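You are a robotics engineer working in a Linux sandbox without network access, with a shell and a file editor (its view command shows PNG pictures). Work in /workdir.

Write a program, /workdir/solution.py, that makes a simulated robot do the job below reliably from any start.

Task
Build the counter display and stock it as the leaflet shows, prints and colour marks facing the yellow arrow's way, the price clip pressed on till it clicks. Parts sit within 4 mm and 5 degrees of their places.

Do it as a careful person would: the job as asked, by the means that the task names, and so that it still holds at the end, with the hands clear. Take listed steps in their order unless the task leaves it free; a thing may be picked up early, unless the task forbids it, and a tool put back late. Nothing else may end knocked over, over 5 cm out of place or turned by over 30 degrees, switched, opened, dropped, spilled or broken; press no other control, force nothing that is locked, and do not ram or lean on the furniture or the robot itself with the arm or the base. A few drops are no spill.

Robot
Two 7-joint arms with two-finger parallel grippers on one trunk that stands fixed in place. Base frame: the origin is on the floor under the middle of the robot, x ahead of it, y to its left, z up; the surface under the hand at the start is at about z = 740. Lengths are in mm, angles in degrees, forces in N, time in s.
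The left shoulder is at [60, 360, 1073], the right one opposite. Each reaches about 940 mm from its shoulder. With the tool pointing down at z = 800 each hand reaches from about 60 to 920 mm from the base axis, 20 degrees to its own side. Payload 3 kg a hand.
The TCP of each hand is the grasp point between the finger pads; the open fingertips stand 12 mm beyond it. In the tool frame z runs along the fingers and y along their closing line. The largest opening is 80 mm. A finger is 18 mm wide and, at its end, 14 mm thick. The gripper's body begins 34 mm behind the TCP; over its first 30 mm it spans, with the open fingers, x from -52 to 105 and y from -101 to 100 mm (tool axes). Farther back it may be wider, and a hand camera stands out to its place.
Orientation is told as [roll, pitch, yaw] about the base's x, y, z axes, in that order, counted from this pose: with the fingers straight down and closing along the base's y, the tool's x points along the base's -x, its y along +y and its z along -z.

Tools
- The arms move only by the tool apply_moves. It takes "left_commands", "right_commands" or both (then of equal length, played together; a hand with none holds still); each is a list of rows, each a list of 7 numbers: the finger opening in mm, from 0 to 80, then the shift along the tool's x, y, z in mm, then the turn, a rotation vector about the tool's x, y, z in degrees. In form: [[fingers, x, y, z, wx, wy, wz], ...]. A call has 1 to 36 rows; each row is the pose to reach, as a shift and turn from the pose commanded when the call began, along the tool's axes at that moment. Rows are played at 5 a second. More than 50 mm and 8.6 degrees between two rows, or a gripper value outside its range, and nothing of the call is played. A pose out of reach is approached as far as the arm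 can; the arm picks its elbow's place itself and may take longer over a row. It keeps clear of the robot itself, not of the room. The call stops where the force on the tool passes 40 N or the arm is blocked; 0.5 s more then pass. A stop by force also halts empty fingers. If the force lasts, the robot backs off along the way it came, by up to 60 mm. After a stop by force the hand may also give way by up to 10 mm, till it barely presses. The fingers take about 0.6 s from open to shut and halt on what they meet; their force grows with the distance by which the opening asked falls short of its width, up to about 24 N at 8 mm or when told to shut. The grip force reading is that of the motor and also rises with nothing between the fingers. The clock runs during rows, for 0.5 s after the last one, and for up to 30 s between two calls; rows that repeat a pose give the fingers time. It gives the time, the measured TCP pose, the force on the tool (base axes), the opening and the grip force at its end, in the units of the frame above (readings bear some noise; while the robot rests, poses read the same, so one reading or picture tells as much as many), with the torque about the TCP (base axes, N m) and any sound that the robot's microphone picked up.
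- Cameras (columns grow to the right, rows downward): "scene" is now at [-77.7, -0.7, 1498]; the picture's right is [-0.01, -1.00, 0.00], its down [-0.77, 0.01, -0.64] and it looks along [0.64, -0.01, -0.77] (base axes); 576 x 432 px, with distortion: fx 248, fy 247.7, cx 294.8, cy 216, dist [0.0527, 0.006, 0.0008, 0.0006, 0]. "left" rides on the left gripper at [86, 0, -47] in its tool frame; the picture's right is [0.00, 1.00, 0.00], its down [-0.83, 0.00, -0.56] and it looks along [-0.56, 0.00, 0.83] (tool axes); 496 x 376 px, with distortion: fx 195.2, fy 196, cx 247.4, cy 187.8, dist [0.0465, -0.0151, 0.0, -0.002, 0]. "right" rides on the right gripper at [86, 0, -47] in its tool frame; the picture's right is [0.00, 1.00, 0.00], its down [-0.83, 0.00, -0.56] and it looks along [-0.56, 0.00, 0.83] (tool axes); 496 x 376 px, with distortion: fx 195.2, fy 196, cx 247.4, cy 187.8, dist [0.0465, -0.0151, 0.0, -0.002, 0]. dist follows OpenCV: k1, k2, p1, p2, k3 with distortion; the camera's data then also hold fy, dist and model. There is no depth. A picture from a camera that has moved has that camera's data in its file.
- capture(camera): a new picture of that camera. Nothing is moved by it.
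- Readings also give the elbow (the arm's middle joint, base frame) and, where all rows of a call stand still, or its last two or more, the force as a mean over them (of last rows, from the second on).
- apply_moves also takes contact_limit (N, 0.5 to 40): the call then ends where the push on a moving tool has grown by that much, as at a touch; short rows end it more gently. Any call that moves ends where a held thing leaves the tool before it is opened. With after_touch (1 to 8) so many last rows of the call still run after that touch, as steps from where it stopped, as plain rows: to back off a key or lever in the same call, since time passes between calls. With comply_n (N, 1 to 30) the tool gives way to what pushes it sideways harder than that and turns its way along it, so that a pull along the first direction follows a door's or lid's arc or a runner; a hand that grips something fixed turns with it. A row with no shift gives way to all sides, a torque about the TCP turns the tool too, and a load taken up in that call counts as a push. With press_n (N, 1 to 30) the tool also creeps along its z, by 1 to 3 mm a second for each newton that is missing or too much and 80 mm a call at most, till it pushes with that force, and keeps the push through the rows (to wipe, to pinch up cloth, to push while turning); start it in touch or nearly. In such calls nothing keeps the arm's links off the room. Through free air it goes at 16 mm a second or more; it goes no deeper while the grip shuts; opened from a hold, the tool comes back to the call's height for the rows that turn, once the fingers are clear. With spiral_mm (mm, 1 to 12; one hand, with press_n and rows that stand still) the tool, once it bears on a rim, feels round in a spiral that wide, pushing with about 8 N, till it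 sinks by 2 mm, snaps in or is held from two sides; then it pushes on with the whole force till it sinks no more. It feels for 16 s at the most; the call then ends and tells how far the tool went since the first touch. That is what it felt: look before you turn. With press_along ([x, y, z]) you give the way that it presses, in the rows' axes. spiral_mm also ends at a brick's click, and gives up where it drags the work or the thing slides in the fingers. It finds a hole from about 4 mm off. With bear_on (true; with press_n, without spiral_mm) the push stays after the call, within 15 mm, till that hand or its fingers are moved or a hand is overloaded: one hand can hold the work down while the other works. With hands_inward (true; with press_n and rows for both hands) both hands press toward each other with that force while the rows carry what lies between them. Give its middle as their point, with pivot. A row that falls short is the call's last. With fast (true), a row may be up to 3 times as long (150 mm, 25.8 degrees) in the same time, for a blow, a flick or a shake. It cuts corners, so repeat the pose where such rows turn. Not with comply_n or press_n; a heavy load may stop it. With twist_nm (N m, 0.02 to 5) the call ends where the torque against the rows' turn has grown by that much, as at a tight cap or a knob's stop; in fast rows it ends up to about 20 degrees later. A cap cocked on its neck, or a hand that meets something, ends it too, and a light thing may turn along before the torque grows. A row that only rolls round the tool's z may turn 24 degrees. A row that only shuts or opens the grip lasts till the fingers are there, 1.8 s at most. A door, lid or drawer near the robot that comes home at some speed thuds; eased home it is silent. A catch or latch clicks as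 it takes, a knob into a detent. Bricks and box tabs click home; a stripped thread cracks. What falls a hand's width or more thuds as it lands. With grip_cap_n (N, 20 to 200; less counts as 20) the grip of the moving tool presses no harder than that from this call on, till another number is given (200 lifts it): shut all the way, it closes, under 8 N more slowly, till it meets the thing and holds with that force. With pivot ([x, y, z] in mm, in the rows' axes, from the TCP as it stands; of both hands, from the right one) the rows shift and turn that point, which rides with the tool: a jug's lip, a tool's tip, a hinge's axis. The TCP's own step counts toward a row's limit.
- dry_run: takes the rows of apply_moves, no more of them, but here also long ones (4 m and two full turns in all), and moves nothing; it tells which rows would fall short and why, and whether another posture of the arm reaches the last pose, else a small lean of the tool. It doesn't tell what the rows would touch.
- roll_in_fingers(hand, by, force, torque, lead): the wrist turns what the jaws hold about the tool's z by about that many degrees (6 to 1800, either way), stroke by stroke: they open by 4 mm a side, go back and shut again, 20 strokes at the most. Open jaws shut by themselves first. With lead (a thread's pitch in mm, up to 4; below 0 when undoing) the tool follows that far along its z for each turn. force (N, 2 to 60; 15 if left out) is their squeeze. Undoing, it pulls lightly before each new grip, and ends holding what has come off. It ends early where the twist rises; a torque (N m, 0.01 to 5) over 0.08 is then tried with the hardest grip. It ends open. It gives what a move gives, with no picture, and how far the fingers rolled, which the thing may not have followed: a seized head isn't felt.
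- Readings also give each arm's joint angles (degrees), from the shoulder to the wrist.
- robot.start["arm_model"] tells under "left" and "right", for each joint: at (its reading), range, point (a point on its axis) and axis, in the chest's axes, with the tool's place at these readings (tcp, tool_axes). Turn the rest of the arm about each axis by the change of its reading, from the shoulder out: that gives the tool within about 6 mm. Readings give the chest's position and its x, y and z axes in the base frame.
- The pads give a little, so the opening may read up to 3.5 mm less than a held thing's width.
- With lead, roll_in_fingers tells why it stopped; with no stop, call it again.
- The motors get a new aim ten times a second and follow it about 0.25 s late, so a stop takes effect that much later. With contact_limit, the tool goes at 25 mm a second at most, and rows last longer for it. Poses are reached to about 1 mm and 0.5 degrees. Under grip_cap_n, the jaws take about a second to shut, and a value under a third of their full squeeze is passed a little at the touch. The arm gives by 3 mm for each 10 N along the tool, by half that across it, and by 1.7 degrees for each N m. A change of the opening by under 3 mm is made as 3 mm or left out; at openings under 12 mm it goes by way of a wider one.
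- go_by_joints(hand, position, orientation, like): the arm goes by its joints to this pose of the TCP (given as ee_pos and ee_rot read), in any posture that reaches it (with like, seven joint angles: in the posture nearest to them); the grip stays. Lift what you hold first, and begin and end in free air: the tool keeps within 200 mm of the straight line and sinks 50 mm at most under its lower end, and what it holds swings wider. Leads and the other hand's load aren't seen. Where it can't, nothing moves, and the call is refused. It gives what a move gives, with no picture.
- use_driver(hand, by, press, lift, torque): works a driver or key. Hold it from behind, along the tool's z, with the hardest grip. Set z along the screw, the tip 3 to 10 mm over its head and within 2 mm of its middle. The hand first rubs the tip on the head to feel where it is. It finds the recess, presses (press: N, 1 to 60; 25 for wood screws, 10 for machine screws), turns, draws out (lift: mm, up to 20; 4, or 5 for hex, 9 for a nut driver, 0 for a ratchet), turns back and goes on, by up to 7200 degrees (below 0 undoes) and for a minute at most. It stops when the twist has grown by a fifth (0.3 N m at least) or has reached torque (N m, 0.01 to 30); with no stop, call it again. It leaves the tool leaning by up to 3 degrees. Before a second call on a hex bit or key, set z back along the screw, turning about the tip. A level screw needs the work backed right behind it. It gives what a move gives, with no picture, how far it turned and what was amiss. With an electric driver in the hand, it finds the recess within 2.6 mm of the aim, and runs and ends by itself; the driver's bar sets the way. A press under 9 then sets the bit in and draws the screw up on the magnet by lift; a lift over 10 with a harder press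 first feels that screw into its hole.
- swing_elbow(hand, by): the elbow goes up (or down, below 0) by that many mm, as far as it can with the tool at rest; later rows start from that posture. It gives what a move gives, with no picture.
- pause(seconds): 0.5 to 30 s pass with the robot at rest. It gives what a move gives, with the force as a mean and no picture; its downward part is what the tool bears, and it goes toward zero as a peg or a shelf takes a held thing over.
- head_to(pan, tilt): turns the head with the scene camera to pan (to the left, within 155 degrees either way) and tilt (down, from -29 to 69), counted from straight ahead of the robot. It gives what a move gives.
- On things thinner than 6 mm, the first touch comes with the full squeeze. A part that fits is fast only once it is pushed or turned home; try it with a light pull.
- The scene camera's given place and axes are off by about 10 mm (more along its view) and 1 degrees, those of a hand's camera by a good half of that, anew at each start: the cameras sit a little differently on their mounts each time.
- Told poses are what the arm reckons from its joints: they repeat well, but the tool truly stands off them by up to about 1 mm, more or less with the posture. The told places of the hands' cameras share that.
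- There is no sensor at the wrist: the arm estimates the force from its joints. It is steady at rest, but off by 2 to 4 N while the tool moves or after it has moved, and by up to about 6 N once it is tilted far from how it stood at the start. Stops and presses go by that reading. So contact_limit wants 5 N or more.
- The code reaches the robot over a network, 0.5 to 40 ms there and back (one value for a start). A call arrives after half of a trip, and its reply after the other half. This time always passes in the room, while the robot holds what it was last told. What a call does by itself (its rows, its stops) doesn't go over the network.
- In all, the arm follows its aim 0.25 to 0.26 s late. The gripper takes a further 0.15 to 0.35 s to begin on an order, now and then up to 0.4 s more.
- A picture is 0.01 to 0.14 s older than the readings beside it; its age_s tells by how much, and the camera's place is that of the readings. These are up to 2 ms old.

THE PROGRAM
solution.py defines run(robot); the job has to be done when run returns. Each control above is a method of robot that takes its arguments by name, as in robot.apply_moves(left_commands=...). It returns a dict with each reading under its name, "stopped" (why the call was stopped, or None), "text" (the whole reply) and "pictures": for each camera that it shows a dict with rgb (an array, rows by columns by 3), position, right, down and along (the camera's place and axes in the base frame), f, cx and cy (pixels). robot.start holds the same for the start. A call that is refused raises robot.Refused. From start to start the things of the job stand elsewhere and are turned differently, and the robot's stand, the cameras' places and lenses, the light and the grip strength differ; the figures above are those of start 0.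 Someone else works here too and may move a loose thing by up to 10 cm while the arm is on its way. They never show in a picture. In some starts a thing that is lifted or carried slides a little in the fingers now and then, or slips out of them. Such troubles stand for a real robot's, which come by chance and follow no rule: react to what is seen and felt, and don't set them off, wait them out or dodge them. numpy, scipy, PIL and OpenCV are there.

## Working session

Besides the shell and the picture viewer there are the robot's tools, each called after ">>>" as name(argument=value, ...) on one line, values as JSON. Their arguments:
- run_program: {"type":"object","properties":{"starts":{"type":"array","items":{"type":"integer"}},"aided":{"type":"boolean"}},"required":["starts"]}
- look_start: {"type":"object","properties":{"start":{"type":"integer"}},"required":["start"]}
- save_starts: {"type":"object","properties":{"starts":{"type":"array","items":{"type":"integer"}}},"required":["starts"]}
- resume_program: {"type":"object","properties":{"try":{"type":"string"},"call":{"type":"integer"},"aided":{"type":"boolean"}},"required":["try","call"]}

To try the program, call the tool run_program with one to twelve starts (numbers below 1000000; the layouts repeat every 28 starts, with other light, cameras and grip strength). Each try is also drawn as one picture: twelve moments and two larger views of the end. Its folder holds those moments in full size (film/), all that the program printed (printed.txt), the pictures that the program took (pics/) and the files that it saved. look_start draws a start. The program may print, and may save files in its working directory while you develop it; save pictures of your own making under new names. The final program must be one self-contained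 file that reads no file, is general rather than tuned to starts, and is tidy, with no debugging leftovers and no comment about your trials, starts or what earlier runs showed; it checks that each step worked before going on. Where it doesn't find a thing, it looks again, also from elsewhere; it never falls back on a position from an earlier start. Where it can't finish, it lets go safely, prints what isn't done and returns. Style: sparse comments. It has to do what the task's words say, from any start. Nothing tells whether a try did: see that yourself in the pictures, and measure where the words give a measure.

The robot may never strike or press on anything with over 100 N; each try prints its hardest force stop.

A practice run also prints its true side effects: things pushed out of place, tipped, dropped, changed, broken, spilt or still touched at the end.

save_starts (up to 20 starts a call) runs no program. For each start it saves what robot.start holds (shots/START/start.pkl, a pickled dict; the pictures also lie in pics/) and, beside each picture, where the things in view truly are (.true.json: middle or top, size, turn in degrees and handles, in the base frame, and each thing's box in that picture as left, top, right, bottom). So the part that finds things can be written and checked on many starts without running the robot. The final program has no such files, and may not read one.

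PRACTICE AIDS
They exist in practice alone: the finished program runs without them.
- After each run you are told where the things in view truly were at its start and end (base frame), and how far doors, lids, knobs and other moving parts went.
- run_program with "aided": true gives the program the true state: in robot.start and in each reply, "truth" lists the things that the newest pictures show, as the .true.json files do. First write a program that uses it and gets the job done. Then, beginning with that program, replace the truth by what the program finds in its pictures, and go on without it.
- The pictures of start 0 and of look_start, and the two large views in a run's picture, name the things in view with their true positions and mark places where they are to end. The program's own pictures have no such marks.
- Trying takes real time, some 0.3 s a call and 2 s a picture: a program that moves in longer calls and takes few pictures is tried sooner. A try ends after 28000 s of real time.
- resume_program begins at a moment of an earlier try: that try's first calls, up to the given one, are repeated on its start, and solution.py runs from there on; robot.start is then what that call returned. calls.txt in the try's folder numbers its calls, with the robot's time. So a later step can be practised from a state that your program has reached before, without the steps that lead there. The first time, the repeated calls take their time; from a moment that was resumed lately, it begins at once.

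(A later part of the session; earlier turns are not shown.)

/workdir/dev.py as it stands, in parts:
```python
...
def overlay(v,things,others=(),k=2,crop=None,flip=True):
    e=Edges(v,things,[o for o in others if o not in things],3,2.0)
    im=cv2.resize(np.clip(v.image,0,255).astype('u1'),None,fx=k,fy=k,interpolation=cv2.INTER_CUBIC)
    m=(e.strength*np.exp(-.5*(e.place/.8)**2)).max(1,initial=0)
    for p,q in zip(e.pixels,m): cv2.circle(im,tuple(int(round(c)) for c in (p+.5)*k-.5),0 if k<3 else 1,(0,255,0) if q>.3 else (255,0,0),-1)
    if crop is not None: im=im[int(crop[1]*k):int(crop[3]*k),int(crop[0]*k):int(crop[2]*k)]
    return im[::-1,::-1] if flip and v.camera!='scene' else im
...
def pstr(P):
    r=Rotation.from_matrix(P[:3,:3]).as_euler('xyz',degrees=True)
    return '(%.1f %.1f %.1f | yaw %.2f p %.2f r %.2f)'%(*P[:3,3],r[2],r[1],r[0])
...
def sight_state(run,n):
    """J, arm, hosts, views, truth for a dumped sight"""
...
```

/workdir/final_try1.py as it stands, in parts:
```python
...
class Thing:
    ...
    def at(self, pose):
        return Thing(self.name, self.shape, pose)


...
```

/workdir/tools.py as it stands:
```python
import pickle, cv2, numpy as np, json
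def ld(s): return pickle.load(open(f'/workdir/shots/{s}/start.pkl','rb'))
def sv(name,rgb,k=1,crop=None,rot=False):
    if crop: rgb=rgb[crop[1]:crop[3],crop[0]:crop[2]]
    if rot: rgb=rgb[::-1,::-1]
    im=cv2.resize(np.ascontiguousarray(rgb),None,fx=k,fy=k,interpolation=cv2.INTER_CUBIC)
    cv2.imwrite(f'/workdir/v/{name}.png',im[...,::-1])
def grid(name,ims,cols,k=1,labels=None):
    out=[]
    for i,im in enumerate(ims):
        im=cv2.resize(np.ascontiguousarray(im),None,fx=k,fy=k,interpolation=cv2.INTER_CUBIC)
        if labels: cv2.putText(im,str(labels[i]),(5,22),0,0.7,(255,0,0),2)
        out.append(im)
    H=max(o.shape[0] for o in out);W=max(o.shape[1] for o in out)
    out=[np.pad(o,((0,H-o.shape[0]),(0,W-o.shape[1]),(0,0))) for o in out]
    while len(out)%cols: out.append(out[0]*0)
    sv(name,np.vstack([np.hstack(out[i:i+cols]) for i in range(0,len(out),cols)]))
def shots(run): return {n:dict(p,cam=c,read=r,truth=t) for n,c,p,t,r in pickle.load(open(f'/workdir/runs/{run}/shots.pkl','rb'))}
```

>>> run_program(starts=[74,66,84,86,87,88,90,91,92,93,96,97])

```text
start 74: the program ran to its end; ended at 1130 s after 690 calls; force stops 0; side effects: none; picture: runs/038_start74/film.png
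truly, at the start (base frame, mm): display base middle [463.0, -4.0, 758.0], turned -2.0 degrees; stepped wing middle [453.0, 360.0, 849.0], turned -93.0 degrees; stepped wing middle [451.0, 325.0, 849.0], turned -93.0 degrees; back brace middle [446.0, 255.0, 777.0], turned -3.0 degrees; header card middle [448.0, 290.0, 799.0], turned -3.0 degrees; round topper middle [363.0, 205.0, 785.0], turned -3.0 degrees; lip balm tier middle [532.0, -310.0, 762.0], turned -90.0 degrees; lip balm carton middle [338.0, -310.0, 785.0], turned -90.0 degrees; lip balm carton middle [338.0, -198.0, 785.0], turned -90.0 degrees; lip balm carton middle [277.0, -285.0, 776.0], turned -30.0 degrees; serum tier middle [598.0, -310.0, 762.0], turned -90.0 degrees; serum bottle middle [338.0, -366.0, 788.0], turned -90.0 degrees; serum bottle middle [396.0, -343.0, 788.0], turned -90.0 degrees; serum bottle middle [338.0, -254.0, 788.0], turned -90.0 degrees; cream tier middle [466.0, -310.0, 762.0], turned -90.0 degrees; cream carton middle [395.0, -531.0, 753.0], turned -180.0 degrees
truly, at the end (base frame, mm): display base middle [461.0, -4.0, 758.0], turned -3.0 degrees; stepped wing middle [573.0, 2.0, 844.0], turned -3.0 degrees; stepped wing middle [350.0, 13.0, 844.0], turned -3.0 degrees; back brace middle [465.0, 90.0, 812.0], turned -3.0 degrees; header card middle [465.0, 71.0, 942.0], turned -3.0 degrees; round topper middle [541.0, 68.0, 990.0], turned -3.0 degrees; lip balm tier middle [459.0, -60.0, 793.0], turned -3.0 degrees; lip balm carton middle [393.0, -57.0, 822.0], turned -3.0 degrees; lip balm carton middle [458.0, -60.0, 822.0], turned -2.0 degrees; lip balm carton middle [525.0, -63.0, 822.0], turned -3.0 degrees; serum tier middle [461.0, -12.0, 829.0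], turned -3.0 degrees; serum bottle middle [395.0, -9.0, 861.0], turned -161.0 degrees; serum bottle middle [462.0, -12.0, 861.0], turned -162.0 degrees; serum bottle middle [528.0, -15.0, 861.0], turned -163.0 degrees; cream tier middle [464.0, 37.0, 865.0], turned -3.0 degrees; cream carton middle [398.0, 41.0, 900.0], turned -3.0 degrees
the near wing is not where it was; looking for it again

start 66: the program ran to its end; ended at 597 s after 496 calls; force stops 0; side effects: cd price is still touched; picture: runs/038_start66/film.png
truly, at the start (base frame, mm): display base middle [400.0, 140.0, 758.0], turned -90.0 degrees; stepped wing middle [354.0, 520.0, 849.0], turned -80.0 degrees; stepped wing middle [360.0, 484.0, 849.0], turned -80.0 degrees; back brace middle [372.0, 415.0, 777.0], turned 10.0 degrees; header card middle [366.0, 450.0, 799.0], turned 10.0 degrees; round topper middle [302.0, 347.0, 785.0], turned 10.0 degrees; lip balm tier middle [469.0, -149.0, 762.0], turned -90.0 degrees; lip balm carton middle [275.0, -149.0, 785.0], turned -90.0 degrees; lip balm carton middle [275.0, -37.0, 785.0], turned -90.0 degrees; lip balm carton middle [234.0, -314.0, 776.0], turned -45.0 degrees; serum tier middle [535.0, -149.0, 762.0], turned -90.0 degrees; serum bottle middle [275.0, -205.0, 788.0], turned -90.0 degrees; serum bottle middle [333.0, -182.0, 788.0], turned -90.0 degrees; serum bottle middle [275.0, -93.0, 788.0], turned -90.0 degrees; cream tier middle [397.0, -122.0, 762.0], turned 94.0 degrees; cream carton middle [381.0, -334.0, 782.0], turned 160.0 degrees
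truly, at the end (base frame, mm): display base middle [429.0, 130.0, 758.0], turned -90.0 degrees; stepped wing middle [354.0, 520.0, 849.0], turned -80.0 degrees; stepped wing middle [360.0, 484.0, 849.0], turned -80.0 degrees; back brace middle [372.0, 415.0, 777.0], turned 10.0 degrees; header card middle [366.0, 450.0, 799.0], turned 10.0 degrees; round topper middle [302.0, 347.0, 785.0], turned 10.0 degrees; lip balm tier middle [469.0, -149.0, 762.0], turned -90.0 degrees; lip balm carton middle [275.0, -149.0, 785.0], turned -90.0 degrees; lip balm carton middle [275.0, -37.0, 785.0], turned -90.0 degrees; lip balm carton middle [234.0, -314.0, 776.0], turned -45.0 degrees; serum tier middle [535.0, -149.0, 762.0], turned -90.0 degrees; serum bottle middle [275.0, -205.0, 788.0], turned -90.0 degrees; serum bottle middle [333.0, -182.0, 788.0], turned -90.0 degrees; serum bottle middle [275.0, -93.0, 788.0], turned -90.0 degrees; cream tier middle [397.0, -122.0, 762.0], turned 94.0 degrees; cream carton middle [333.0, -50.0, 791.0], turned -90.0 degrees

start 84: the program ran to its end; ended at 1178 s after 720 calls; force stops 0; side effects: none; picture: runs/038_start84/film.png
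truly, at the start (base frame, mm): display base middle [482.0, 32.0, 758.0], turned -92.0 degrees; stepped wing middle [484.0, 394.0, 849.0], turned -97.0 degrees; stepped wing middle [479.0, 360.0, 849.0], turned -97.0 degrees; back brace middle [470.0, 290.0, 777.0], turned -7.0 degrees; header card middle [475.0, 325.0, 799.0], turned -7.0 degrees; round topper middle [384.0, 246.0, 785.0], turned -7.0 degrees; lip balm tier middle [562.0, -260.0, 762.0], turned -90.0 degrees; lip balm carton middle [368.0, -260.0, 785.0], turned -90.0 degrees; lip balm carton middle [368.0, -148.0, 785.0], turned -90.0 degrees; lip balm carton middle [395.0, -436.0, 776.0], turned 140.0 degrees; serum tier middle [628.0, -260.0, 762.0], turned -90.0 degrees; serum bottle middle [368.0, -316.0, 788.0], turned -90.0 degrees; serum bottle middle [426.0, -293.0, 788.0], turned -90.0 degrees; serum bottle middle [584.0, -431.0, 779.0], turned -147.0 degrees; cream tier middle [496.0, -260.0, 762.0], turned -90.0 degrees; cream carton middle [426.0, -359.0, 791.0], turned -90.0 degrees
truly, at the end (base frame, mm): display base middle [483.0, 34.0, 758.0], turned -92.0 degrees; stepped wing middle [491.0, -77.0, 844.0], turned -92.0 degrees; stepped wing middle [500.0, 145.0, 844.0], turned -92.0 degrees; back brace middle [579.0, 30.0, 812.0], turned -92.0 degrees; header card middle [559.0, 32.0, 942.0], turned -92.0 degrees; round topper middle [556.0, -41.0, 990.0], turned -92.0 degrees; lip balm tier middle [427.0, 38.0, 793.0], turned -92.0 degrees; lip balm carton middle [430.0, 103.0, 822.0], turned -93.0 degrees; lip balm carton middle [427.0, 38.0, 822.0], turned -92.0 degrees; lip balm carton middle [424.0, -28.0, 822.0], turned -92.0 degrees; serum tier middle [476.0,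 35.0, 829.0], turned -92.0 degrees; serum bottle middle [478.0, 100.0, 861.0], turned 119.0 degrees; serum bottle middle [477.0, 35.0, 861.0], turned 113.0 degrees; serum bottle middle [474.0, -30.0, 861.0], turned 34.0 degrees; cream tier middle [525.0, 34.0, 865.0], turned -92.0 degrees; cream carton middle [527.0, 101.0, 900.0], turned -92.0 degrees
the serum tier is not where it was; looking for it again
the green lip balm has left the fingers; looking for it again

start 86: the program ran to its end; ended at 971 s after 621 calls; force stops 0; side effects: none; picture: runs/038_start86/film.png
truly, at the start (base frame, mm): display base middle [452.0, 150.0, 758.0], turned -91.0 degrees; stepped wing middle [465.0, 507.0, 849.0], turned -101.0 degrees; stepped wing middle [459.0, 474.0, 849.0], turned -101.0 degrees; back brace middle [445.0, 405.0, 777.0], turned -11.0 degrees; header card middle [452.0, 439.0, 799.0], turned -11.0 degrees; round topper middle [356.0, 366.0, 785.0], turned -11.0 degrees; lip balm tier middle [503.0, -145.0, 762.0], turned -89.0 degrees; lip balm carton middle [309.0, -149.0, 785.0], turned -89.0 degrees; lip balm carton middle [307.0, -37.0, 785.0], turned -89.0 degrees; lip balm carton middle [311.0, -261.0, 785.0], turned -89.0 degrees; serum tier middle [569.0, -144.0, 762.0], turned -89.0 degrees; serum bottle middle [310.0, -205.0, 788.0], turned -89.0 degrees; serum bottle middle [368.0, -181.0, 788.0], turned -89.0 degrees; serum bottle middle [308.0, -93.0, 788.0], turned -89.0 degrees; cream tier middle [437.0, -146.0, 762.0], turned -89.0 degrees; cream carton middle [379.0, -337.0, 782.0], turned 161.0 degrees
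truly, at the end (base frame, mm): display base middle [448.0, 150.0, 758.0], turned -91.0 degrees; stepped wing middle [459.0, 38.0, 844.0], turned -91.0 degrees; stepped wing middle [461.0, 261.0, 844.0], turned -91.0 degrees; back brace middle [543.0, 148.0, 812.0], turned -90.0 degrees; header card middle [523.0, 149.0, 942.0], turned -91.0 degrees; round topper middle [522.0, 76.0, 990.0], turned -91.0 degrees; lip balm tier middle [391.0, 151.0, 793.0], turned -91.0 degrees; lip balm carton middle [392.0, 216.0, 822.0], turned -91.0 degrees; lip balm carton middle [391.0, 151.0, 822.0], turned -90.0 degrees; lip balm carton middle [391.0, 85.0, 822.0], turned -90.0 degrees; serum tier middle [440.0, 151.0, 829.0], turned -91.0 degrees; serum bottle middle [441.0, 218.0, 861.0], turned -176.0 degrees; serum bottle middle [440.0, 151.0, 861.0], turned 76.0 degrees; serum bottle middle [440.0, 86.0, 861.0], turned -164.0 degrees; cream tier middle [489.0, 149.0, 865.0], turned -91.0 degrees; cream carton middle [489.0, 215.0, 900.0], turned -90.0 degrees
the serum tier is not where it was; looking for it again

start 87: the program ran to its end; ended at 509 s after 310 calls; force stops 0; side effects: cd tier2 is still touched; picture: runs/038_start87/film.png
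truly, at the start (base frame, mm): display base middle [432.0, 21.0, 758.0], turned -90.0 degrees; stepped wing middle [416.0, 392.0, 849.0], turned -83.0 degrees; stepped wing middle [420.0, 358.0, 849.0], turned -83.0 degrees; back brace middle [427.0, 288.0, 777.0], turned 7.0 degrees; header card middle [423.0, 323.0, 799.0], turned 7.0 degrees; round topper middle [354.0, 224.0, 785.0], turned 7.0 degrees; lip balm tier middle [512.0, -260.0, 762.0], turned -90.0 degrees; lip balm carton middle [318.0, -260.0, 785.0], turned -90.0 degrees; lip balm carton middle [318.0, -148.0, 785.0], turned -90.0 degrees; lip balm carton middle [364.0, -460.0, 751.0], turned 173.0 degrees; serum tier middle [578.0, -260.0, 762.0], turned -90.0 degrees; serum bottle middle [318.0, -316.0, 788.0], turned -90.0 degrees; serum bottle middle [376.0, -293.0, 788.0], turned -90.0 degrees; serum bottle middle [318.0, -204.0, 788.0], turned -90.0 degrees; cream tier middle [446.0, -260.0, 762.0], turned -90.0 degrees; cream carton middle [289.0, -433.0, 782.0], turned 84.0 degrees
truly, at the end (base frame, mm): display base middle [433.0, 21.0, 758.0], turned -90.0 degrees; stepped wing middle [446.0, -92.0, 844.0], turned -90.0 degrees; stepped wing middle [446.0, 129.0, 844.0], turned -90.0 degrees; back brace middle [529.0, 20.0, 812.0], turned -90.0 degrees; header card middle [523.0, 334.0, 799.0], turned 7.0 degrees; round topper middle [355.0, 224.0, 785.0], turned 7.0 degrees; lip balm tier middle [377.0, 20.0, 793.0], turned -90.0 degrees; lip balm carton middle [318.0, -260.0, 785.0], turned -90.0 degrees; lip balm carton middle [318.0, -148.0, 785.0], turned -90.0 degrees; lip balm carton middle [364.0, -460.0, 751.0], turned 173.0 degrees; serum tier middle [426.0, 19.0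, 829.0], turned -90.0 degrees; serum bottle middle [318.0, -316.0, 788.0], turned -90.0 degrees; serum bottle middle [376.0, -293.0, 788.0], turned -90.0 degrees; serum bottle middle [318.0, -204.0, 788.0], turned -90.0 degrees; cream tier middle [477.0, 23.0, 923.0], turned -89.0 degrees; cream carton middle [289.0, -433.0, 782.0], turned 84.0 degrees

start 88: the program ran to its end; ended at 1144 s after 714 calls; force stops 0; side effects: none; picture: runs/038_start88/film.png
truly, at the start (base frame, mm): display base middle [543.0, 72.0, 758.0], turned -92.0 degrees; stepped wing middle [499.0, 441.0, 849.0], turned -89.0 degrees; stepped wing middle [500.0, 406.0, 849.0], turned -89.0 degrees; back brace middle [500.0, 336.0, 777.0], turned 1.0 degrees; header card middle [500.0, 371.0, 799.0], turned 1.0 degrees; round topper middle [420.0, 280.0, 785.0], turned 1.0 degrees; lip balm tier middle [612.0, -210.0, 762.0], turned -90.0 degrees; lip balm carton middle [418.0, -210.0, 785.0], turned -90.0 degrees; lip balm carton middle [418.0, -98.0, 785.0], turned -90.0 degrees; lip balm carton middle [418.0, -322.0, 785.0], turned -90.0 degrees; serum tier middle [678.0, -210.0, 762.0], turned -90.0 degrees; serum bottle middle [418.0, -266.0, 788.0], turned -90.0 degrees; serum bottle middle [476.0, -243.0, 788.0], turned -90.0 degrees; serum bottle middle [418.0, -154.0, 788.0], turned -90.0 degrees; cream tier middle [546.0, -210.0, 762.0], turned -90.0 degrees; cream carton middle [505.0, -378.0, 782.0], turned -31.0 degrees
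truly, at the end (base frame, mm): display base middle [544.0, 72.0, 758.0], turned -91.0 degrees; stepped wing middle [555.0, -40.0, 844.0], turned -91.0 degrees; stepped wing middle [560.0, 183.0, 844.0], turned -91.0 degrees; back brace middle [640.0, 69.0, 812.0], turned -91.0 degrees; header card middle [620.0, 71.0, 942.0], turned -91.0 degrees; round topper middle [619.0, -4.0, 990.0], turned -91.0 degrees; lip balm tier middle [489.0, 73.0, 793.0], turned -91.0 degrees; lip balm carton middle [491.0, 139.0, 822.0], turned -91.0 degrees; lip balm carton middle [490.0, 73.0, 822.0], turned -92.0 degrees; lip balm carton middle [488.0, 7.0, 822.0], turned -91.0 degrees; serum tier middle [537.0, 72.0, 829.0], turned -91.0 degrees; serum bottle middle [539.0, 137.0, 861.0], turned 103.0 degrees; serum bottle middle [538.0, 72.0, 861.0], turned 115.0 degrees; serum bottle middle [536.0, 6.0, 861.0], turned -1.0 degrees; cream tier middle [586.0, 70.0, 865.0], turned -91.0 degrees; cream carton middle [587.0, 137.0, 900.0], turned -91.0 degrees
the pink cream has left the fingers; looking for it again

start 90: the program ran to its end; ended at 959 s after 619 calls; force stops 0; side effects: none; picture: runs/038_start90/film.png
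truly, at the start (base frame, mm): display base middle [553.0, 61.0, 758.0], turned -8.0 degrees; stepped wing middle [592.0, 404.0, 849.0], turned -89.0 degrees; stepped wing middle [593.0, 369.0, 849.0], turned -89.0 degrees; back brace middle [593.0, 299.0, 777.0], turned 1.0 degrees; header card middle [592.0, 334.0, 799.0], turned 1.0 degrees; round topper middle [513.0, 243.0, 785.0], turned 1.0 degrees; lip balm tier middle [653.0, -242.0, 762.0], turned -86.0 degrees; lip balm carton middle [460.0, -257.0, 785.0], turned -86.0 degrees; lip balm carton middle [451.0, -146.0, 785.0], turned -86.0 degrees; lip balm carton middle [443.0, -427.0, 776.0], turned -131.0 degrees; serum tier middle [735.0, -323.0, 762.0], turned 102.0 degrees; serum bottle middle [464.0, -313.0, 788.0], turned -86.0 degrees; serum bottle middle [520.0, -286.0, 788.0], turned -86.0 degrees; serum bottle middle [455.0, -201.0, 788.0], turned -86.0 degrees; cream tier middle [587.0, -247.0, 762.0], turned -86.0 degrees; cream carton middle [581.0, -461.0, 758.0], turned 77.0 degrees
truly, at the end (base frame, mm): display base middle [554.0, 65.0, 758.0], turned -8.0 degrees; stepped wing middle [666.0, 63.0, 844.0], turned -8.0 degrees; stepped wing middle [446.0, 93.0, 844.0], turned -8.0 degrees; back brace middle [567.0, 160.0, 812.0], turned -8.0 degrees; header card middle [565.0, 140.0, 942.0], turned -8.0 degrees; round topper middle [640.0, 129.0, 990.0], turned -8.0 degrees; lip balm tier middle [548.0, 10.0, 793.0], turned -8.0 degrees; lip balm carton middle [482.0, 19.0, 822.0], turned -8.0 degrees; lip balm carton middle [548.0, 11.0, 822.0], turned -8.0 degrees; lip balm carton middle [613.0, 2.0, 822.0], turned -8.0 degrees; serum tier middle [554.0, 59.0, 829.0], turned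 -8.0 degrees; serum bottle middle [489.0, 67.0, 861.0], turned -162.0 degrees; serum bottle middle [555.0, 59.0, 861.0], turned -154.0 degrees; serum bottle middle [621.0, 50.0, 861.0], turned -131.0 degrees; cream tier middle [561.0, 107.0, 865.0], turned -8.0 degrees; cream carton middle [496.0, 116.0, 900.0], turned -8.0 degrees

start 91: the program ran to its end; ended at 1115 s after 693 calls; force stops 0; side effects: none; picture: runs/038_start91/film.png
truly, at the start (base frame, mm): display base middle [351.0, 92.0, 758.0], turned -83.0 degrees; stepped wing middle [395.0, 478.0, 849.0], turned -92.0 degrees; stepped wing middle [394.0, 443.0, 849.0], turned -92.0 degrees; back brace middle [391.0, 373.0, 777.0], turned -2.0 degrees; header card middle [392.0, 408.0, 799.0], turned -2.0 degrees; round topper middle [309.0, 321.0, 785.0], turned -2.0 degrees; lip balm tier middle [453.0, -203.0, 762.0], turned -89.0 degrees; lip balm carton middle [259.0, -204.0, 785.0], turned -89.0 degrees; lip balm carton middle [258.0, -92.0, 785.0], turned -89.0 degrees; lip balm carton middle [288.0, -384.0, 776.0], turned -46.0 degrees; serum tier middle [519.0, -202.0, 762.0], turned -89.0 degrees; serum bottle middle [259.0, -260.0, 788.0], turned -89.0 degrees; serum bottle middle [317.0, -237.0, 788.0], turned -89.0 degrees; serum bottle middle [258.0, -148.0, 788.0], turned -89.0 degrees; cream tier middle [387.0, -203.0, 762.0], turned -89.0 degrees; cream carton middle [387.0, -389.0, 782.0], turned -130.0 degrees
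truly, at the end (base frame, mm): display base middle [352.0, 93.0, 758.0], turned -83.0 degrees; stepped wing middle [376.0, -17.0, 844.0], turned -83.0 degrees; stepped wing middle [351.0, 205.0, 844.0], turned -83.0 degrees; header card middle [427.0, 101.0, 942.0], turned -84.0 degrees; round topper middle [434.0, 25.0, 990.0], turned -83.0 degrees; lip balm tier middle [296.0, 87.0, 793.0], turned -84.0 degrees; lip balm carton middle [289.0, 153.0, 822.0], turned -84.0 degrees; lip balm carton middle [295.0, 88.0, 822.0], turned -84.0 degrees; lip balm carton middle [302.0, 22.0, 822.0], turned -84.0 degrees; serum tier middle [344.0, 92.0, 829.0], turned -84.0 degrees; serum bottle middle [337.0, 158.0, 861.0], turned 83.0 degrees; serum bottle middle [344.0, 92.0, 861.0], turned 102.0 degrees; serum bottle middle [351.0, 26.0, 861.0], turned -156.0 degrees; cream tier middle [393.0, 98.0, 865.0], turned -84.0 degrees; cream carton middle [385.0, 163.0, 900.0], turned -84.0 degrees; cream carton middle [393.0, 98.0, 900.0], turned -84.0 degrees

start 92: the program ran to its end; ended at 972 s after 641 calls; force stops 0; side effects: none; picture: runs/038_start92/film.png
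truly, at the start (base frame, mm): display base middle [526.0, 24.0, 758.0], turned -90.0 degrees; stepped wing middle [547.0, 387.0, 849.0], turned -105.0 degrees; stepped wing middle [538.0, 354.0, 849.0], turned -105.0 degrees; back brace middle [519.0, 286.0, 777.0], turned -15.0 degrees; header card middle [529.0, 320.0, 799.0], turned -15.0 degrees; round topper middle [428.0, 254.0, 785.0], turned -15.0 degrees; lip balm tier middle [604.0, -302.0, 762.0], turned -90.0 degrees; lip balm carton middle [410.0, -304.0, 785.0], turned -90.0 degrees; lip balm carton middle [409.0, -192.0, 785.0], turned -90.0 degrees; lip balm carton middle [478.0, -480.0, 776.0], turned -109.0 degrees; serum tier middle [670.0, -302.0, 762.0], turned -90.0 degrees; serum bottle middle [411.0, -360.0, 788.0], turned -90.0 degrees; serum bottle middle [469.0, -336.0, 788.0], turned -90.0 degrees; serum bottle middle [410.0, -248.0, 788.0], turned -90.0 degrees; cream tier middle [538.0, -303.0, 762.0], turned -90.0 degrees; cream carton middle [537.0, -513.0, 753.0], turned -14.0 degrees
truly, at the end (base frame, mm): display base middle [525.0, 25.0, 758.0], turned -89.0 degrees; stepped wing middle [538.0, -87.0, 844.0], turned -89.0 degrees; stepped wing middle [537.0, 136.0, 844.0], turned -89.0 degrees; back brace middle [620.0, 25.0, 812.0], turned -90.0 degrees; header card middle [600.0, 25.0, 942.0], turned -90.0 degrees; round topper middle [600.0, -49.0, 990.0], turned -90.0 degrees; lip balm tier middle [468.0, 25.0, 793.0], turned -90.0 degrees; lip balm carton middle [468.0, 90.0, 822.0], turned -89.0 degrees; lip balm carton middle [467.0, 25.0, 822.0], turned -90.0 degrees; lip balm carton middle [469.0, -41.0, 822.0], turned -90.0 degrees; serum tier middle [518.0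, 25.0, 829.0], turned -90.0 degrees; serum bottle middle [516.0, 91.0, 861.0], turned 113.0 degrees; serum bottle middle [518.0, 26.0, 861.0], turned 108.0 degrees; serum bottle middle [518.0, -41.0, 861.0], turned 98.0 degrees; cream tier middle [566.0, 26.0, 865.0], turned -89.0 degrees; cream carton middle [566.0, 92.0, 900.0], turned -90.0 degrees

start 93: the program ran to its end; ended at 1041 s after 662 calls; force stops 0; side effects: none; picture: runs/038_start93/film.png
truly, at the start (base frame, mm): display base middle [423.0, 36.0, 758.0], turned 13.0 degrees; stepped wing middle [375.0, 415.0, 849.0], turned -95.0 degrees; stepped wing middle [372.0, 381.0, 849.0], turned -95.0 degrees; back brace middle [366.0, 311.0, 777.0], turned -5.0 degrees; header card middle [369.0, 346.0, 799.0], turned -5.0 degrees; round topper middle [282.0, 262.0, 785.0], turned -5.0 degrees; lip balm tier middle [462.0, -260.0, 762.0], turned -90.0 degrees; lip balm carton middle [268.0, -260.0, 785.0], turned -90.0 degrees; lip balm carton middle [268.0, -148.0, 785.0], turned -90.0 degrees; lip balm carton middle [300.0, -463.0, 751.0], turned 13.0 degrees; serum tier middle [528.0, -260.0, 762.0], turned -90.0 degrees; serum bottle middle [268.0, -316.0, 788.0], turned -90.0 degrees; serum bottle middle [326.0, -293.0, 788.0], turned -90.0 degrees; serum bottle middle [268.0, -204.0, 788.0], turned -90.0 degrees; cream tier middle [396.0, -260.0, 762.0], turned -90.0 degrees; cream carton middle [326.0, -359.0, 791.0], turned -90.0 degrees
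truly, at the end (base frame, mm): display base middle [425.0, 36.0, 758.0], turned 14.0 degrees; stepped wing middle [531.0, 73.0, 844.0], turned 14.0 degrees; stepped wing middle [314.0, 22.0, 844.0], turned 14.0 degrees; back brace middle [403.0, 128.0, 812.0], turned 13.0 degrees; header card middle [408.0, 109.0, 942.0], turned 13.0 degrees; round topper middle [482.0, 126.0, 990.0], turned 13.0 degrees; lip balm tier middle [439.0, -20.0, 793.0], turned 13.0 degrees; lip balm carton middle [375.0, -34.0, 822.0], turned 13.0 degrees; lip balm carton middle [440.0, -20.0, 822.0], turned 13.0 degrees; lip balm carton middle [503.0, -4.0, 822.0], turned 13.0 degrees; serum tier middle [427.0, 28.0, 829.0], turned 13.0 degrees; serum bottle middle [363.0, 13.0, 861.0], turned -151.0 degrees; serum bottle middle [427.0, 28.0, 861.0], turned -154.0 degrees; serum bottle middle [492.0, 42.0, 861.0], turned -75.0 degrees; cream tier middle [416.0, 76.0, 865.0], turned 13.0 degrees; cream carton middle [351.0, 61.0, 900.0], turned 13.0 degrees

start 96: the program ran to its end; ended at 955 s after 626 calls; force stops 0; side effects: none; picture: runs/038_start96/film.png
truly, at the start (base frame, mm): display base middle [527.0, 39.0, 758.0], turned -91.0 degrees; stepped wing middle [500.0, 410.0, 849.0], turned -101.0 degrees; stepped wing middle [493.0, 375.0, 849.0], turned -101.0 degrees; back brace middle [480.0, 307.0, 777.0], turned -11.0 degrees; header card middle [486.0, 341.0, 799.0], turned -11.0 degrees; round topper middle [391.0, 267.0, 785.0], turned -11.0 degrees; lip balm tier middle [562.0, -260.0, 762.0], turned -90.0 degrees; lip balm carton middle [368.0, -260.0, 785.0], turned -90.0 degrees; lip balm carton middle [368.0, -148.0, 785.0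], turned -90.0 degrees; lip balm carton middle [345.0, -434.0, 776.0], turned 162.0 degrees; serum tier middle [628.0, -260.0, 762.0], turned -90.0 degrees; serum bottle middle [368.0, -316.0, 788.0], turned -90.0 degrees; serum bottle middle [426.0, -293.0, 788.0], turned -90.0 degrees; serum bottle middle [415.0, -433.0, 779.0], turned -116.0 degrees; cream tier middle [496.0, -260.0, 762.0], turned -90.0 degrees; cream carton middle [476.0, -464.0, 753.0], turned -6.0 degrees
truly, at the end (base frame, mm): display base middle [528.0, 37.0, 758.0], turned -91.0 degrees; stepped wing middle [537.0, -74.0, 844.0], turned -91.0 degrees; stepped wing middle [541.0, 149.0, 844.0], turned -91.0 degrees; back brace middle [622.0, 35.0, 812.0], turned -91.0 degrees; header card middle [602.0, 36.0, 942.0], turned -91.0 degrees; round topper middle [600.0, -40.0, 990.0], turned -91.0 degrees; lip balm tier middle [470.0, 39.0, 793.0], turned -91.0 degrees; lip balm carton middle [472.0, 105.0, 822.0], turned -91.0 degrees; lip balm carton middle [470.0, 39.0, 822.0], turned -91.0 degrees; lip balm carton middle [468.0, -27.0, 822.0], turned -91.0 degrees; serum tier middle [520.0, 37.0, 829.0], turned -91.0 degrees; serum bottle middle [522.0, 104.0, 861.0], turned 114.0 degrees; serum bottle middle [520.0, 37.0, 861.0], turned 87.0 degrees; serum bottle middle [519.0, -28.0, 861.0], turned 124.0 degrees; cream tier middle [569.0, 38.0, 865.0], turned -91.0 degrees; cream carton middle [571.0, 103.0, 900.0], turned -91.0 degrees

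start 97: the program ran to its end; ended at 1004 s after 636 calls; force stops 0; side effects: none; picture: runs/038_start97/film.png
truly, at the start (base frame, mm): display base middle [531.0, 8.0, 758.0], turned -78.0 degrees; stepped wing middle [551.0, 391.0, 849.0], turned -102.0 degrees; stepped wing middle [543.0, 357.0, 849.0], turned -102.0 degrees; back brace middle [528.0, 288.0, 777.0], turned -12.0 degrees; header card middle [536.0, 322.0, 799.0], turned -12.0 degrees; round topper middle [439.0, 251.0, 785.0], turned -12.0 degrees; lip balm tier middle [598.0, -291.0, 762.0], turned -89.0 degrees; lip balm carton middle [404.0, -295.0, 785.0], turned -89.0 degrees; lip balm carton middle [402.0, -183.0, 785.0], turned -89.0 degrees; lip balm carton middle [477.0, -469.0, 776.0], turned 39.0 degrees; serum tier middle [664.0, -290.0, 762.0], turned -89.0 degrees; serum bottle middle [405.0, -351.0, 788.0], turned -89.0 degrees; serum bottle middle [463.0, -327.0, 788.0], turned -89.0 degrees; serum bottle middle [403.0, -239.0, 788.0], turned -89.0 degrees; cream tier middle [532.0, -293.0, 762.0], turned -89.0 degrees; cream carton middle [601.0, -487.0, 782.0], turned 174.0 degrees
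truly, at the end (base frame, mm): display base middle [534.0, 8.0, 758.0], turned -79.0 degrees; stepped wing middle [569.0, -99.0, 844.0], turned -79.0 degrees; stepped wing middle [523.0, 119.0, 844.0], turned -79.0 degrees; back brace middle [627.0, 26.0, 812.0], turned -78.0 degrees; header card middle [608.0, 22.0, 942.0], turned -78.0 degrees; round topper middle [623.0, -53.0, 990.0], turned -79.0 degrees; lip balm tier middle [479.0, -3.0, 793.0], turned -78.0 degrees; lip balm carton middle [465.0, 61.0, 822.0], turned -78.0 degrees; lip balm carton middle [479.0, -3.0, 822.0], turned -78.0 degrees; lip balm carton middle [492.0, -68.0, 822.0], turned -78.0 degrees; serum tier middle [527.0, 6.0, 829.0], turned -78.0 degrees; serum bottle middle [512.0, 71.0, 861.0], turned 141.0 degrees; serum bottle middle [526.0, 7.0, 861.0], turned 124.0 degrees; serum bottle middle [540.0, -58.0, 861.0], turned 112.0 degrees; cream tier middle [575.0, 16.0, 865.0], turned -78.0 degrees; cream carton middle [562.0, 81.0, 900.0], turned -79.0 degrees
```

```bash
cd /workdir && python an.py 038 | grep -v "set down cream tier left" | cut -c1-330
```

```text
##### 038_start66
  0 clip @48 | FAIL Trouble('the clip does not go in') insert:2272 < install:2514 < run:2617 t597; slid -3 -1 -2 -0 0 -1 0.70; slid -3 1 6 0 -4 0 0.55; slid 3 0 -3 0 0 -0 0.62
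##### 038_start74
  1 near wing @131 | rechk -2 -2 0 -0 0 0 0.23; MOVED the near wing is not where it was; rechk -2 -0 0 0 0 0 0.21
  2 far wing @172 | rechk 0 -1 0 -0 -0 -0 0.33
  8 green cream @356 | sits 3 0 2 0 1 0
  15 yellow lip balm @559 | set down yellow lip balm left 0.4
  50 inspect @676 | DONE t1130; NOTE inspect []
##### 038_start84
  3 brace @190 | rechk 2 -0 0 0 -0 0 0.31
  5 serum tier @261 | rechk -3 4 0 0 0 -0 0.21; MOVED the serum tier is not where it was; left 2.8
  12 yellow serum @482 | left 20.2
  14 green lip balm @545 | #558 stopped in row 4 (left hand): the held thing left the tool; the comman; MOVED the green lip balm has left the fingers; rechk -1 -3 -5 -1 0 2 0.59; slid -5 0 5 -1 -1 0 0.84; slid -2 -0 2 -0 5 0 0.48; sits 0 2 0 5 0 0
  50 inspect @707 | DONE t1178; NOTE inspect []
##### 038_start86
  0 clip @48 | left 2.7
  5 serum tier @218 | rechk 1 1 0 0 0 1 0.04; MOVED the serum tier is not where it was
  17 topper @580 | sits 2 0 4 0 0 1
  50 inspect @608 | DONE t971; NOTE inspect []
##### 038_start87
  0 clip @52 | left 2.7
##### 038_start88
  3 brace @175 | rechk 2 -3 0 -1 0 -0 0.34
  4 lip balm tier @216 | slid -0 1 6 -1 0 0 0.79
  7 pink cream @320 | #333 stopped in row 4 (right hand): the held thing left the tool; the comma; MOVED the pink cream has left the fingers
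  50 inspect @700 | DONE t1144; sits 3 0 0 1 2 1; NOTE inspect []
##### 038_start90
  50 inspect @605 | DONE t959; NOTE inspect []
##### 038_start91
  1 near wing @97 | left 31.8
  9 yellow cream @349 | sits 1 1 0 4 0 0
  13 pink lip balm @464 | set down pink lip balm left -0.3
  15 yellow lip balm @550 | set down yellow lip balm left 0.2; sits 0 3 0 3 0 0
  17 topper @626 | rechk -3 -0 0 -0 -0 0 0.59; slid 4 -0 -0 -0 -0 -0 0.56; slid -3 0 -1 0 0 0 0.66
  50 inspect @679 | DONE t1115; sits 0 1 1 4 0 0; sits 1 2 0 5 1 0; sits 0 2 1 4 1 0; sits 1 2 0 4 0 1; sits 0 3 1 0 0 1; NOTE inspect []
##### 038_start92
  0 clip @50 | left 3.3
  50 inspect @628 | DONE t972; NOTE inspect []
##### 038_start93
  13 pink lip balm @446 | set down pink lip balm left 0.4
  15 yellow lip balm @523 | set down yellow lip balm left 0.7
  16 header @590 | sits 3 1 0 1 0 0
  50 inspect @647 | DONE t1041; sits 1 3 0 2 0 0; NOTE inspect []
##### 038_start96
  50 inspect @613 | DONE t955; NOTE inspect []
##### 038_start97
  50 inspect @623 | DONE t1004; NOTE inspect []
```

```bash
cd /workdir && awk '/== step 0/,0' runs/038_start66/log.txt | grep -v "dry\|capture\|search" | cut -c1-150 | sed 's/  */ /g' | awk '/taker sees/,0' | grep -v "^#.* apply l" | head -60; echo; awk '/== step 6/,0' runs/038_start87/log.txt | grep -v "capture\|search" | cut -c1-230 | sed 's/  */ /g' | tail -22
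```

```text
 taker sees [-0.1 -0.8 0.3 0.1 0. -0. ] (np.float64(0.8214826887675121), 143)
#86 apply r t160 n1 [578.2, -17.0, 1025.4] [10.5, -9.7, 45.9] w 27.0 F [-0.5, -2.4, 0.3] 
#87 apply r t162 n8 [577.7, 0.8, 1009.2] [10.5, -9.7, 45.9] w 27.0 F [-0.3, -2.6, 1.2] {'contact_limit': 6} 
#88 apply r t163 n2 [577.8, 0.7, 1009.2] [10.4, -9.7, 45.9] w 10.4 F [-0.3, -2.8, 1.1] 
#92 apply r t174 n36 [300.5, 131.3, 865.8] [-42.7, -16.8, 0.2] w 10.4 F [0.1, 0.3, -0.6] 
#93 apply r t178 n19 [294.8, 134.1, 861.1] [105.8, -15.9, 0.0] w 10.4 F [0.8, -2.2, 0.6] 
#94 apply r t182 n19 [289.9, 138.2, 857.0] [-105.8, -15.2, -0.2] w 10.4 F [-1.4, -1.6, 1.0] 
#95 apply r t184 n7 [289.7, 138.5, 818.7] [-89.9, -15.0, 0.2] w 10.4 F [-0.7, -4.3, -1.1] 
 held still 0.69 0.39 0.31 slid 0.97 0.56 0.57 [-2.9 0.6 5.7 0.1 -4.1 0.3]
 sight clip [-3.2 0.7 6. 0.1 -4.2 0.2] clip 0.55/192 base 0.29/1152
#101 apply r t192 n3 [284.0, 133.8, 824.0] [-89.7, -10.9, -0.2] w 10.4 F [-1.2, -2.8, -0.4] 
 held still 1.09 0.60 0.52 slid 1.17 0.65 0.60 [ 3.1 0.5 -3. 0.1 0.6 -0.4]
 sight clip [ 3.1 0.4 -3.2 0.2 0.5 -0.4] clip 0.62/204 base 0.39/1168
#104 apply r t194 n3 [279.7, 133.2, 821.5] [-89.8, -11.3, 0.5] w 10.4 F [-1.4, -2.0, 0.3] 
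 held still 1.25 0.63 0.64 slid 1.20 0.63 0.64 [ 0. -0.1 -0.6 0.1 -0.5 0. ]
 sight clip [ 0. -0.1 -0.6 0.1 -0.6 0.1] clip 0.65/192 base 0.37/1258
#107 apply r t196 n1 [273.9, 131.8, 809.9] [-90.3, -10.8, 0.4] w 10.4 F [0.6, -3.2, 1.0] 
#108 apply r t198 n10 [274.1, 132.1, 795.5] [-90.3, -10.8, 0.3] w 10.4 F [0.0, -2.9, 0.6] {'contact_limit': 8} 
#109 apply r t200 n4 [276.9, 132.1, 795.3] [-90.3, -10.8, 0.4] w 10.4 F [-1.0, -2.8, 0.8] 
#110 apply r t202 n7 [277.1, 132.0, 777.8] [-90.3, -10.8, 0.3] w 10.4 F [-0.9, -3.6, 0.9] {'contact_limit': 8} 
 lowered clip left -2.3
#111 apply r t202 n2 [277.5, 132.1, 775.6] [-90.3, -10.8, 0.4] w 10.4 F [-1.4, -3.0, 0.6] 
#112 apply r t203 n2 [277.3, 132.2, 773.3] [-90.3, -10.8, 0.3] w 10.4 F [-1.1, -3.0, 0.9] 
#113 apply r t204 n2 [277.4, 132.1, 771.7] [-90.3, -10.8, 0.3] w 10.4 F [-1.6, -3.1, 0.2] 
#114 apply r t205 n2 [277.3, 131.9, 769.6] [-90.3, -10.8, 0.3] w 10.4 F [-2.3, -2.9, -0.3] 
#115 apply r t206 n2 [277.3, 131.9, 767.7] [-90.3, -10.8, 0.3] w 10.4 F [-2.1, -3.5, 0.1] 
#116 apply r t207 n2 [277.1, 131.8, 765.7] [-90.3, -10.8, 0.3] w 10.4 F [-2.6, -2.9, 0.2] 
#117 apply r t208 n2 [277.6, 132.2, 764.5] [-90.4, -10.6, 0.4] w 10.4 F [-1.9, -2.9, 3.2] 
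#118 apply r t209 n2 [277.4, 132.3, 764.5] [-90.4, -10.6, 0.4] w 10.4 F [-0.7, -4.7, 8.0] 
#119 apply r t210 n2 [277.6, 132.6, 764.4] [-90.3, -10.6, 0.2] w 10.4 F [-3.1, -6.7, 13.2] 
#120 apply r t211 n2 [277.6, 133.0, 764.5] [-90.4, -10.6, 0.4] w 10.4 F [-0.9, -4.6, 8.4] 
#121 apply r t212 n2 [276.9, 132.4, 764.7] [-90.3, -10.6, 0.3] w 10.4 F [-2.0, -3.7, 3.2] 
#122 apply r t213 n2 [276.7, 132.3, 765.4] [-90.3, -10.8, 0.3] w 10.4 F [-1.8, -2.7, -0.6] 
#123 apply r t214 n2 [276.8, 132.5, 767.3] [-90.3, -10.8, 0.3] w 10.4 F [-1.3, -2.7, -0.7] 
#124 apply r t215 n2 [276.8, 132.2, 769.7] [-90.3, -10.8, 0.4] w 10.4 F [-1.7, -2.6, -1.1] 
#125 apply r t216 n2 [277.0, 132.3, 771.8] [-90.3, -10.8, 0.3] w 10.4 F [-2.0, -2.6, -1.0] 
#126 apply r t216 n2 [276.9, 132.2, 774.1] [-90.3, -10.8, 0.3] w 10.4 F [-2.1, -2.7, -1.7] 
#127 apply r t217 n2 [276.6, 132.3, 776.0] [-90.3, -10.8, 0.3] w 10.4 F [-1.8, -2.0, -1.4] 
#128 apply r t218 n2 [276.8, 132.3, 777.9] [-90.3, -10.8, 0.3] w 10.4 F [-1.8, -2.6, -1.0] 
#129 apply r t219 n2 [276.7, 132.1, 779.9] [-90.3, -10.8, 0.3] w 10.4 F [-1.6, -2.5, -1.1] 
#130 apply r t220 n2 [276.7, 132.2, 781.8] [-90.3, -10.8, 0.3] w 10.4 F [-1.9, -2.9, -1.5] 
#131 apply r t221 n2 [276.7, 132.1, 785.9] [-90.3, -10.8, 0.4] w 10.4 F [-1.5, -2.9, -1.3] 
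#132 apply r t223 n5 [276.8, 131.7, 820.6] [-90.3, -10.8, 0.3] w 10.4 F [-1.8, -2.2, -0.4] 
 held still 1.27 0.62 0.65 slid 1.22 0.62 0.65 [-0.1 -0. 0.1 0. -0. -0. ]
 sight clip [-0.1 -0. 0. -0. -0. 0. ] clip 0.65/190 base 0.37/1281
#135 apply r t224 n1 [272.3, 132.3, 810.1] [-90.3, -10.8, 0.4] w 10.4 F [-0.7, -2.4, -0.7] 
#136 apply r t227 n10 [272.4, 131.8, 795.6] [-90.3, -10.8, 0.3] w 10.4 F [-0.6, -2.4, -0.9] {'contact_limit': 8} 
#137 apply r t228 n4 [275.7, 131.9, 795.2] [-90.3, -10.8, 0.4] w 10.4 F [-0.1, -2.0, -0.9] 
#138 apply r t230 n7 [275.1, 131.8, 777.9] [-90.3, -10.8, 0.4] w 10.4 F [-0.4, -2.8, -0.2] {'contact_limit': 8} 
 lowered clip left -2.2
#139 apply r t231 n2 [275.2, 131.6, 775.9] [-90.3, -10.8, 0.4] w 10.4 F [-0.5, -2.9, 0.7] 
#140 apply r t232 n2 [275.2, 131.5, 773.9] [-90.3, -10.8, 0.3] w 10.4 F [-0.7, -2.6, 0.6] 
#141 apply r t233 n2 [275.2, 131.6, 772.1] [-90.3, -10.8, 0.3] w 10.4 F [-0.7, -1.8, 1.1] 
#142 apply r t234 n2 [275.2, 131.7, 769.8] [-90.3, -10.8, 0.3] w 10.4 F [-0.6, -2.1, 1.7] 
#143 apply r t235 n2 [275.3, 131.7, 767.8] [-90.3, -10.8, 0.3] w 10.4 F [-0.6, -1.8, 1.5] 
#144 apply r t236 n2 [275.4, 131.6, 765.9] [-90.3, -10.8, 0.3] w 10.4 F [-0.4, -1.7, 1.3] 
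#145 apply r t237 n2 [275.6, 131.9, 764.5] [-90.0, -10.6, 0.3] w 10.4 F [-1.1, -2.4, 4.4] 
#146 apply r t238 n2 [275.7, 132.1, 764.4] [-90.0, -10.6, 0.2] w 10.4 F [-2.2, -4.7, 9.7] 
#147 apply r t238 n2 [275.8, 132.3, 764.4] [-90.0, -10.6, 0.2] w 10.4 F [-2.5, -6.1, 14.5] 
#148 apply r t239 n2 [275.9, 132.4, 764.4] [-90.0, -10.6, 0.3] w 10.4 F [-2.1, -2.2, 9.0] 

#291 apply r t484 n3 [511.5, -226.9, 822.7] [180.0, -6.9, -0.1] w 37.6 F [-2.1, -0.6, 0.3] 
#292 dry every row is in reach
 plan cream tier right 1.0 (-20.0 0.0 23.5 | 180.0 0.0 0.0) of 50
#293 apply r t486 n2 [511.7, -227.1, 822.7] [180.0, -6.9, -0.1] w 51.8 F [-1.9, -0.6, 0.2] 
#294 dry every row is in reach
#295 apply r t490 n15 [511.1, -240.2, 822.6] [89.7, 0.1, -0.4] w 51.8 F [1.1, 1.6, 0.2] 
 recheck cream tier 0.81 [-1.2 0.9 0. 0. 0. 0.1]
#297 apply r t491 n1 [511.4, -238.8, 800.0] [90.2, 0.0, 0.1] w 51.8 F [0.3, 1.2, 1.4] 
#298 apply r t495 n15 [511.8, -238.9, 772.8] [90.2, 0.0, 0.1] w 51.8 F [-1.8, 0.6, 0.6] {'contact_limit': 8} 
#299 apply r t496 n2 [511.7, -238.8, 772.8] [90.2, 0.0, 0.1] w 44.6 F [-1.2, 0.5, 0.2] 
#300 apply r t498 n4 [511.7, -238.8, 786.9] [90.2, 0.0, 0.1] w 44.6 F [0.8, 0.6, -1.3] {'contact_limit': 20} 
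#301 dry every row is in reach
#302 apply r t502 n20 [475.6, 45.3, 927.5] [91.1, 0.4, -0.3] w 44.6 F [-3.9, 0.0, 14.2] 
#303 pause r t503 n0 [475.9, 45.2, 927.4] [91.0, 0.3, -0.4] w 44.6 F [-2.9, 0.4, 13.6] {'seconds': 0.5} 
#304 dry every row is in reach
#305 apply r t504 n3 [476.2, 44.5, 927.0] [90.8, -0.1, -0.4] w 44.6 F [-3.4, 0.7, 24.1] 
#306 pause r t505 n0 [476.5, 44.3, 926.8] [90.7, -0.1, -0.5] w 44.6 F [-2.6, 0.9, 23.5] {'seconds': 0.5} 
#307 swing r t506 n0 [476.5, 44.5, 926.7] [90.6, -0.2, -0.5] w 44.6 F [-2.0, 0.8, 21.6] {'hand': 'right', 'by': 200} 
#308 dry every row is in reach
#309 apply r t508 n3 [476.7, 44.4, 926.5] [90.6, -0.4, -0.5] w 44.6 F [-0.7, 1.8, 29.7] 
#310 pause r t508 n0 [476.6, 44.4, 926.4] [90.6, -0.5, -0.5] w 44.6 F [-0.9, 2.0, 29.3] {'seconds': 0.5} 
FAIL Trouble('there is no free way for the right hand') travel:1181 < insert:2246 < install:2514 < run:2617
```

```bash
cd /workdir && ls runs/038_start66/sight_* | head -3; cat > t41.py <<'E'
from dev import *
import sys
run,n=sys.argv[1],int(sys.argv[2])
J,arm,hosts,views,T,d=sight_state(run,n)
b=J.base; ims=[]
for P in (b.pose,d['after']['base']):
    print(pstr(P))
    for v in views: ims.append(overlay(v,[b.at(P)],[o for o in J.things if o is not b],1))
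grid('a',ims,4,.8)
E
python t41.py 038_start66 $(ls runs/038_start66/sight_* | sed -n 2p | sed 's/.*_0*//; s/.pkl//')
```

```text
runs/038_start66/sight_019.pkl
runs/038_start66/sight_021.pkl
runs/038_start66/sight_023.pkl
(397.6 139.5 740.0 | yaw -89.94 p 0.00 r 0.00)
(392.8 130.1 740.0 | yaw -89.86 p 0.00 r 0.00)
```

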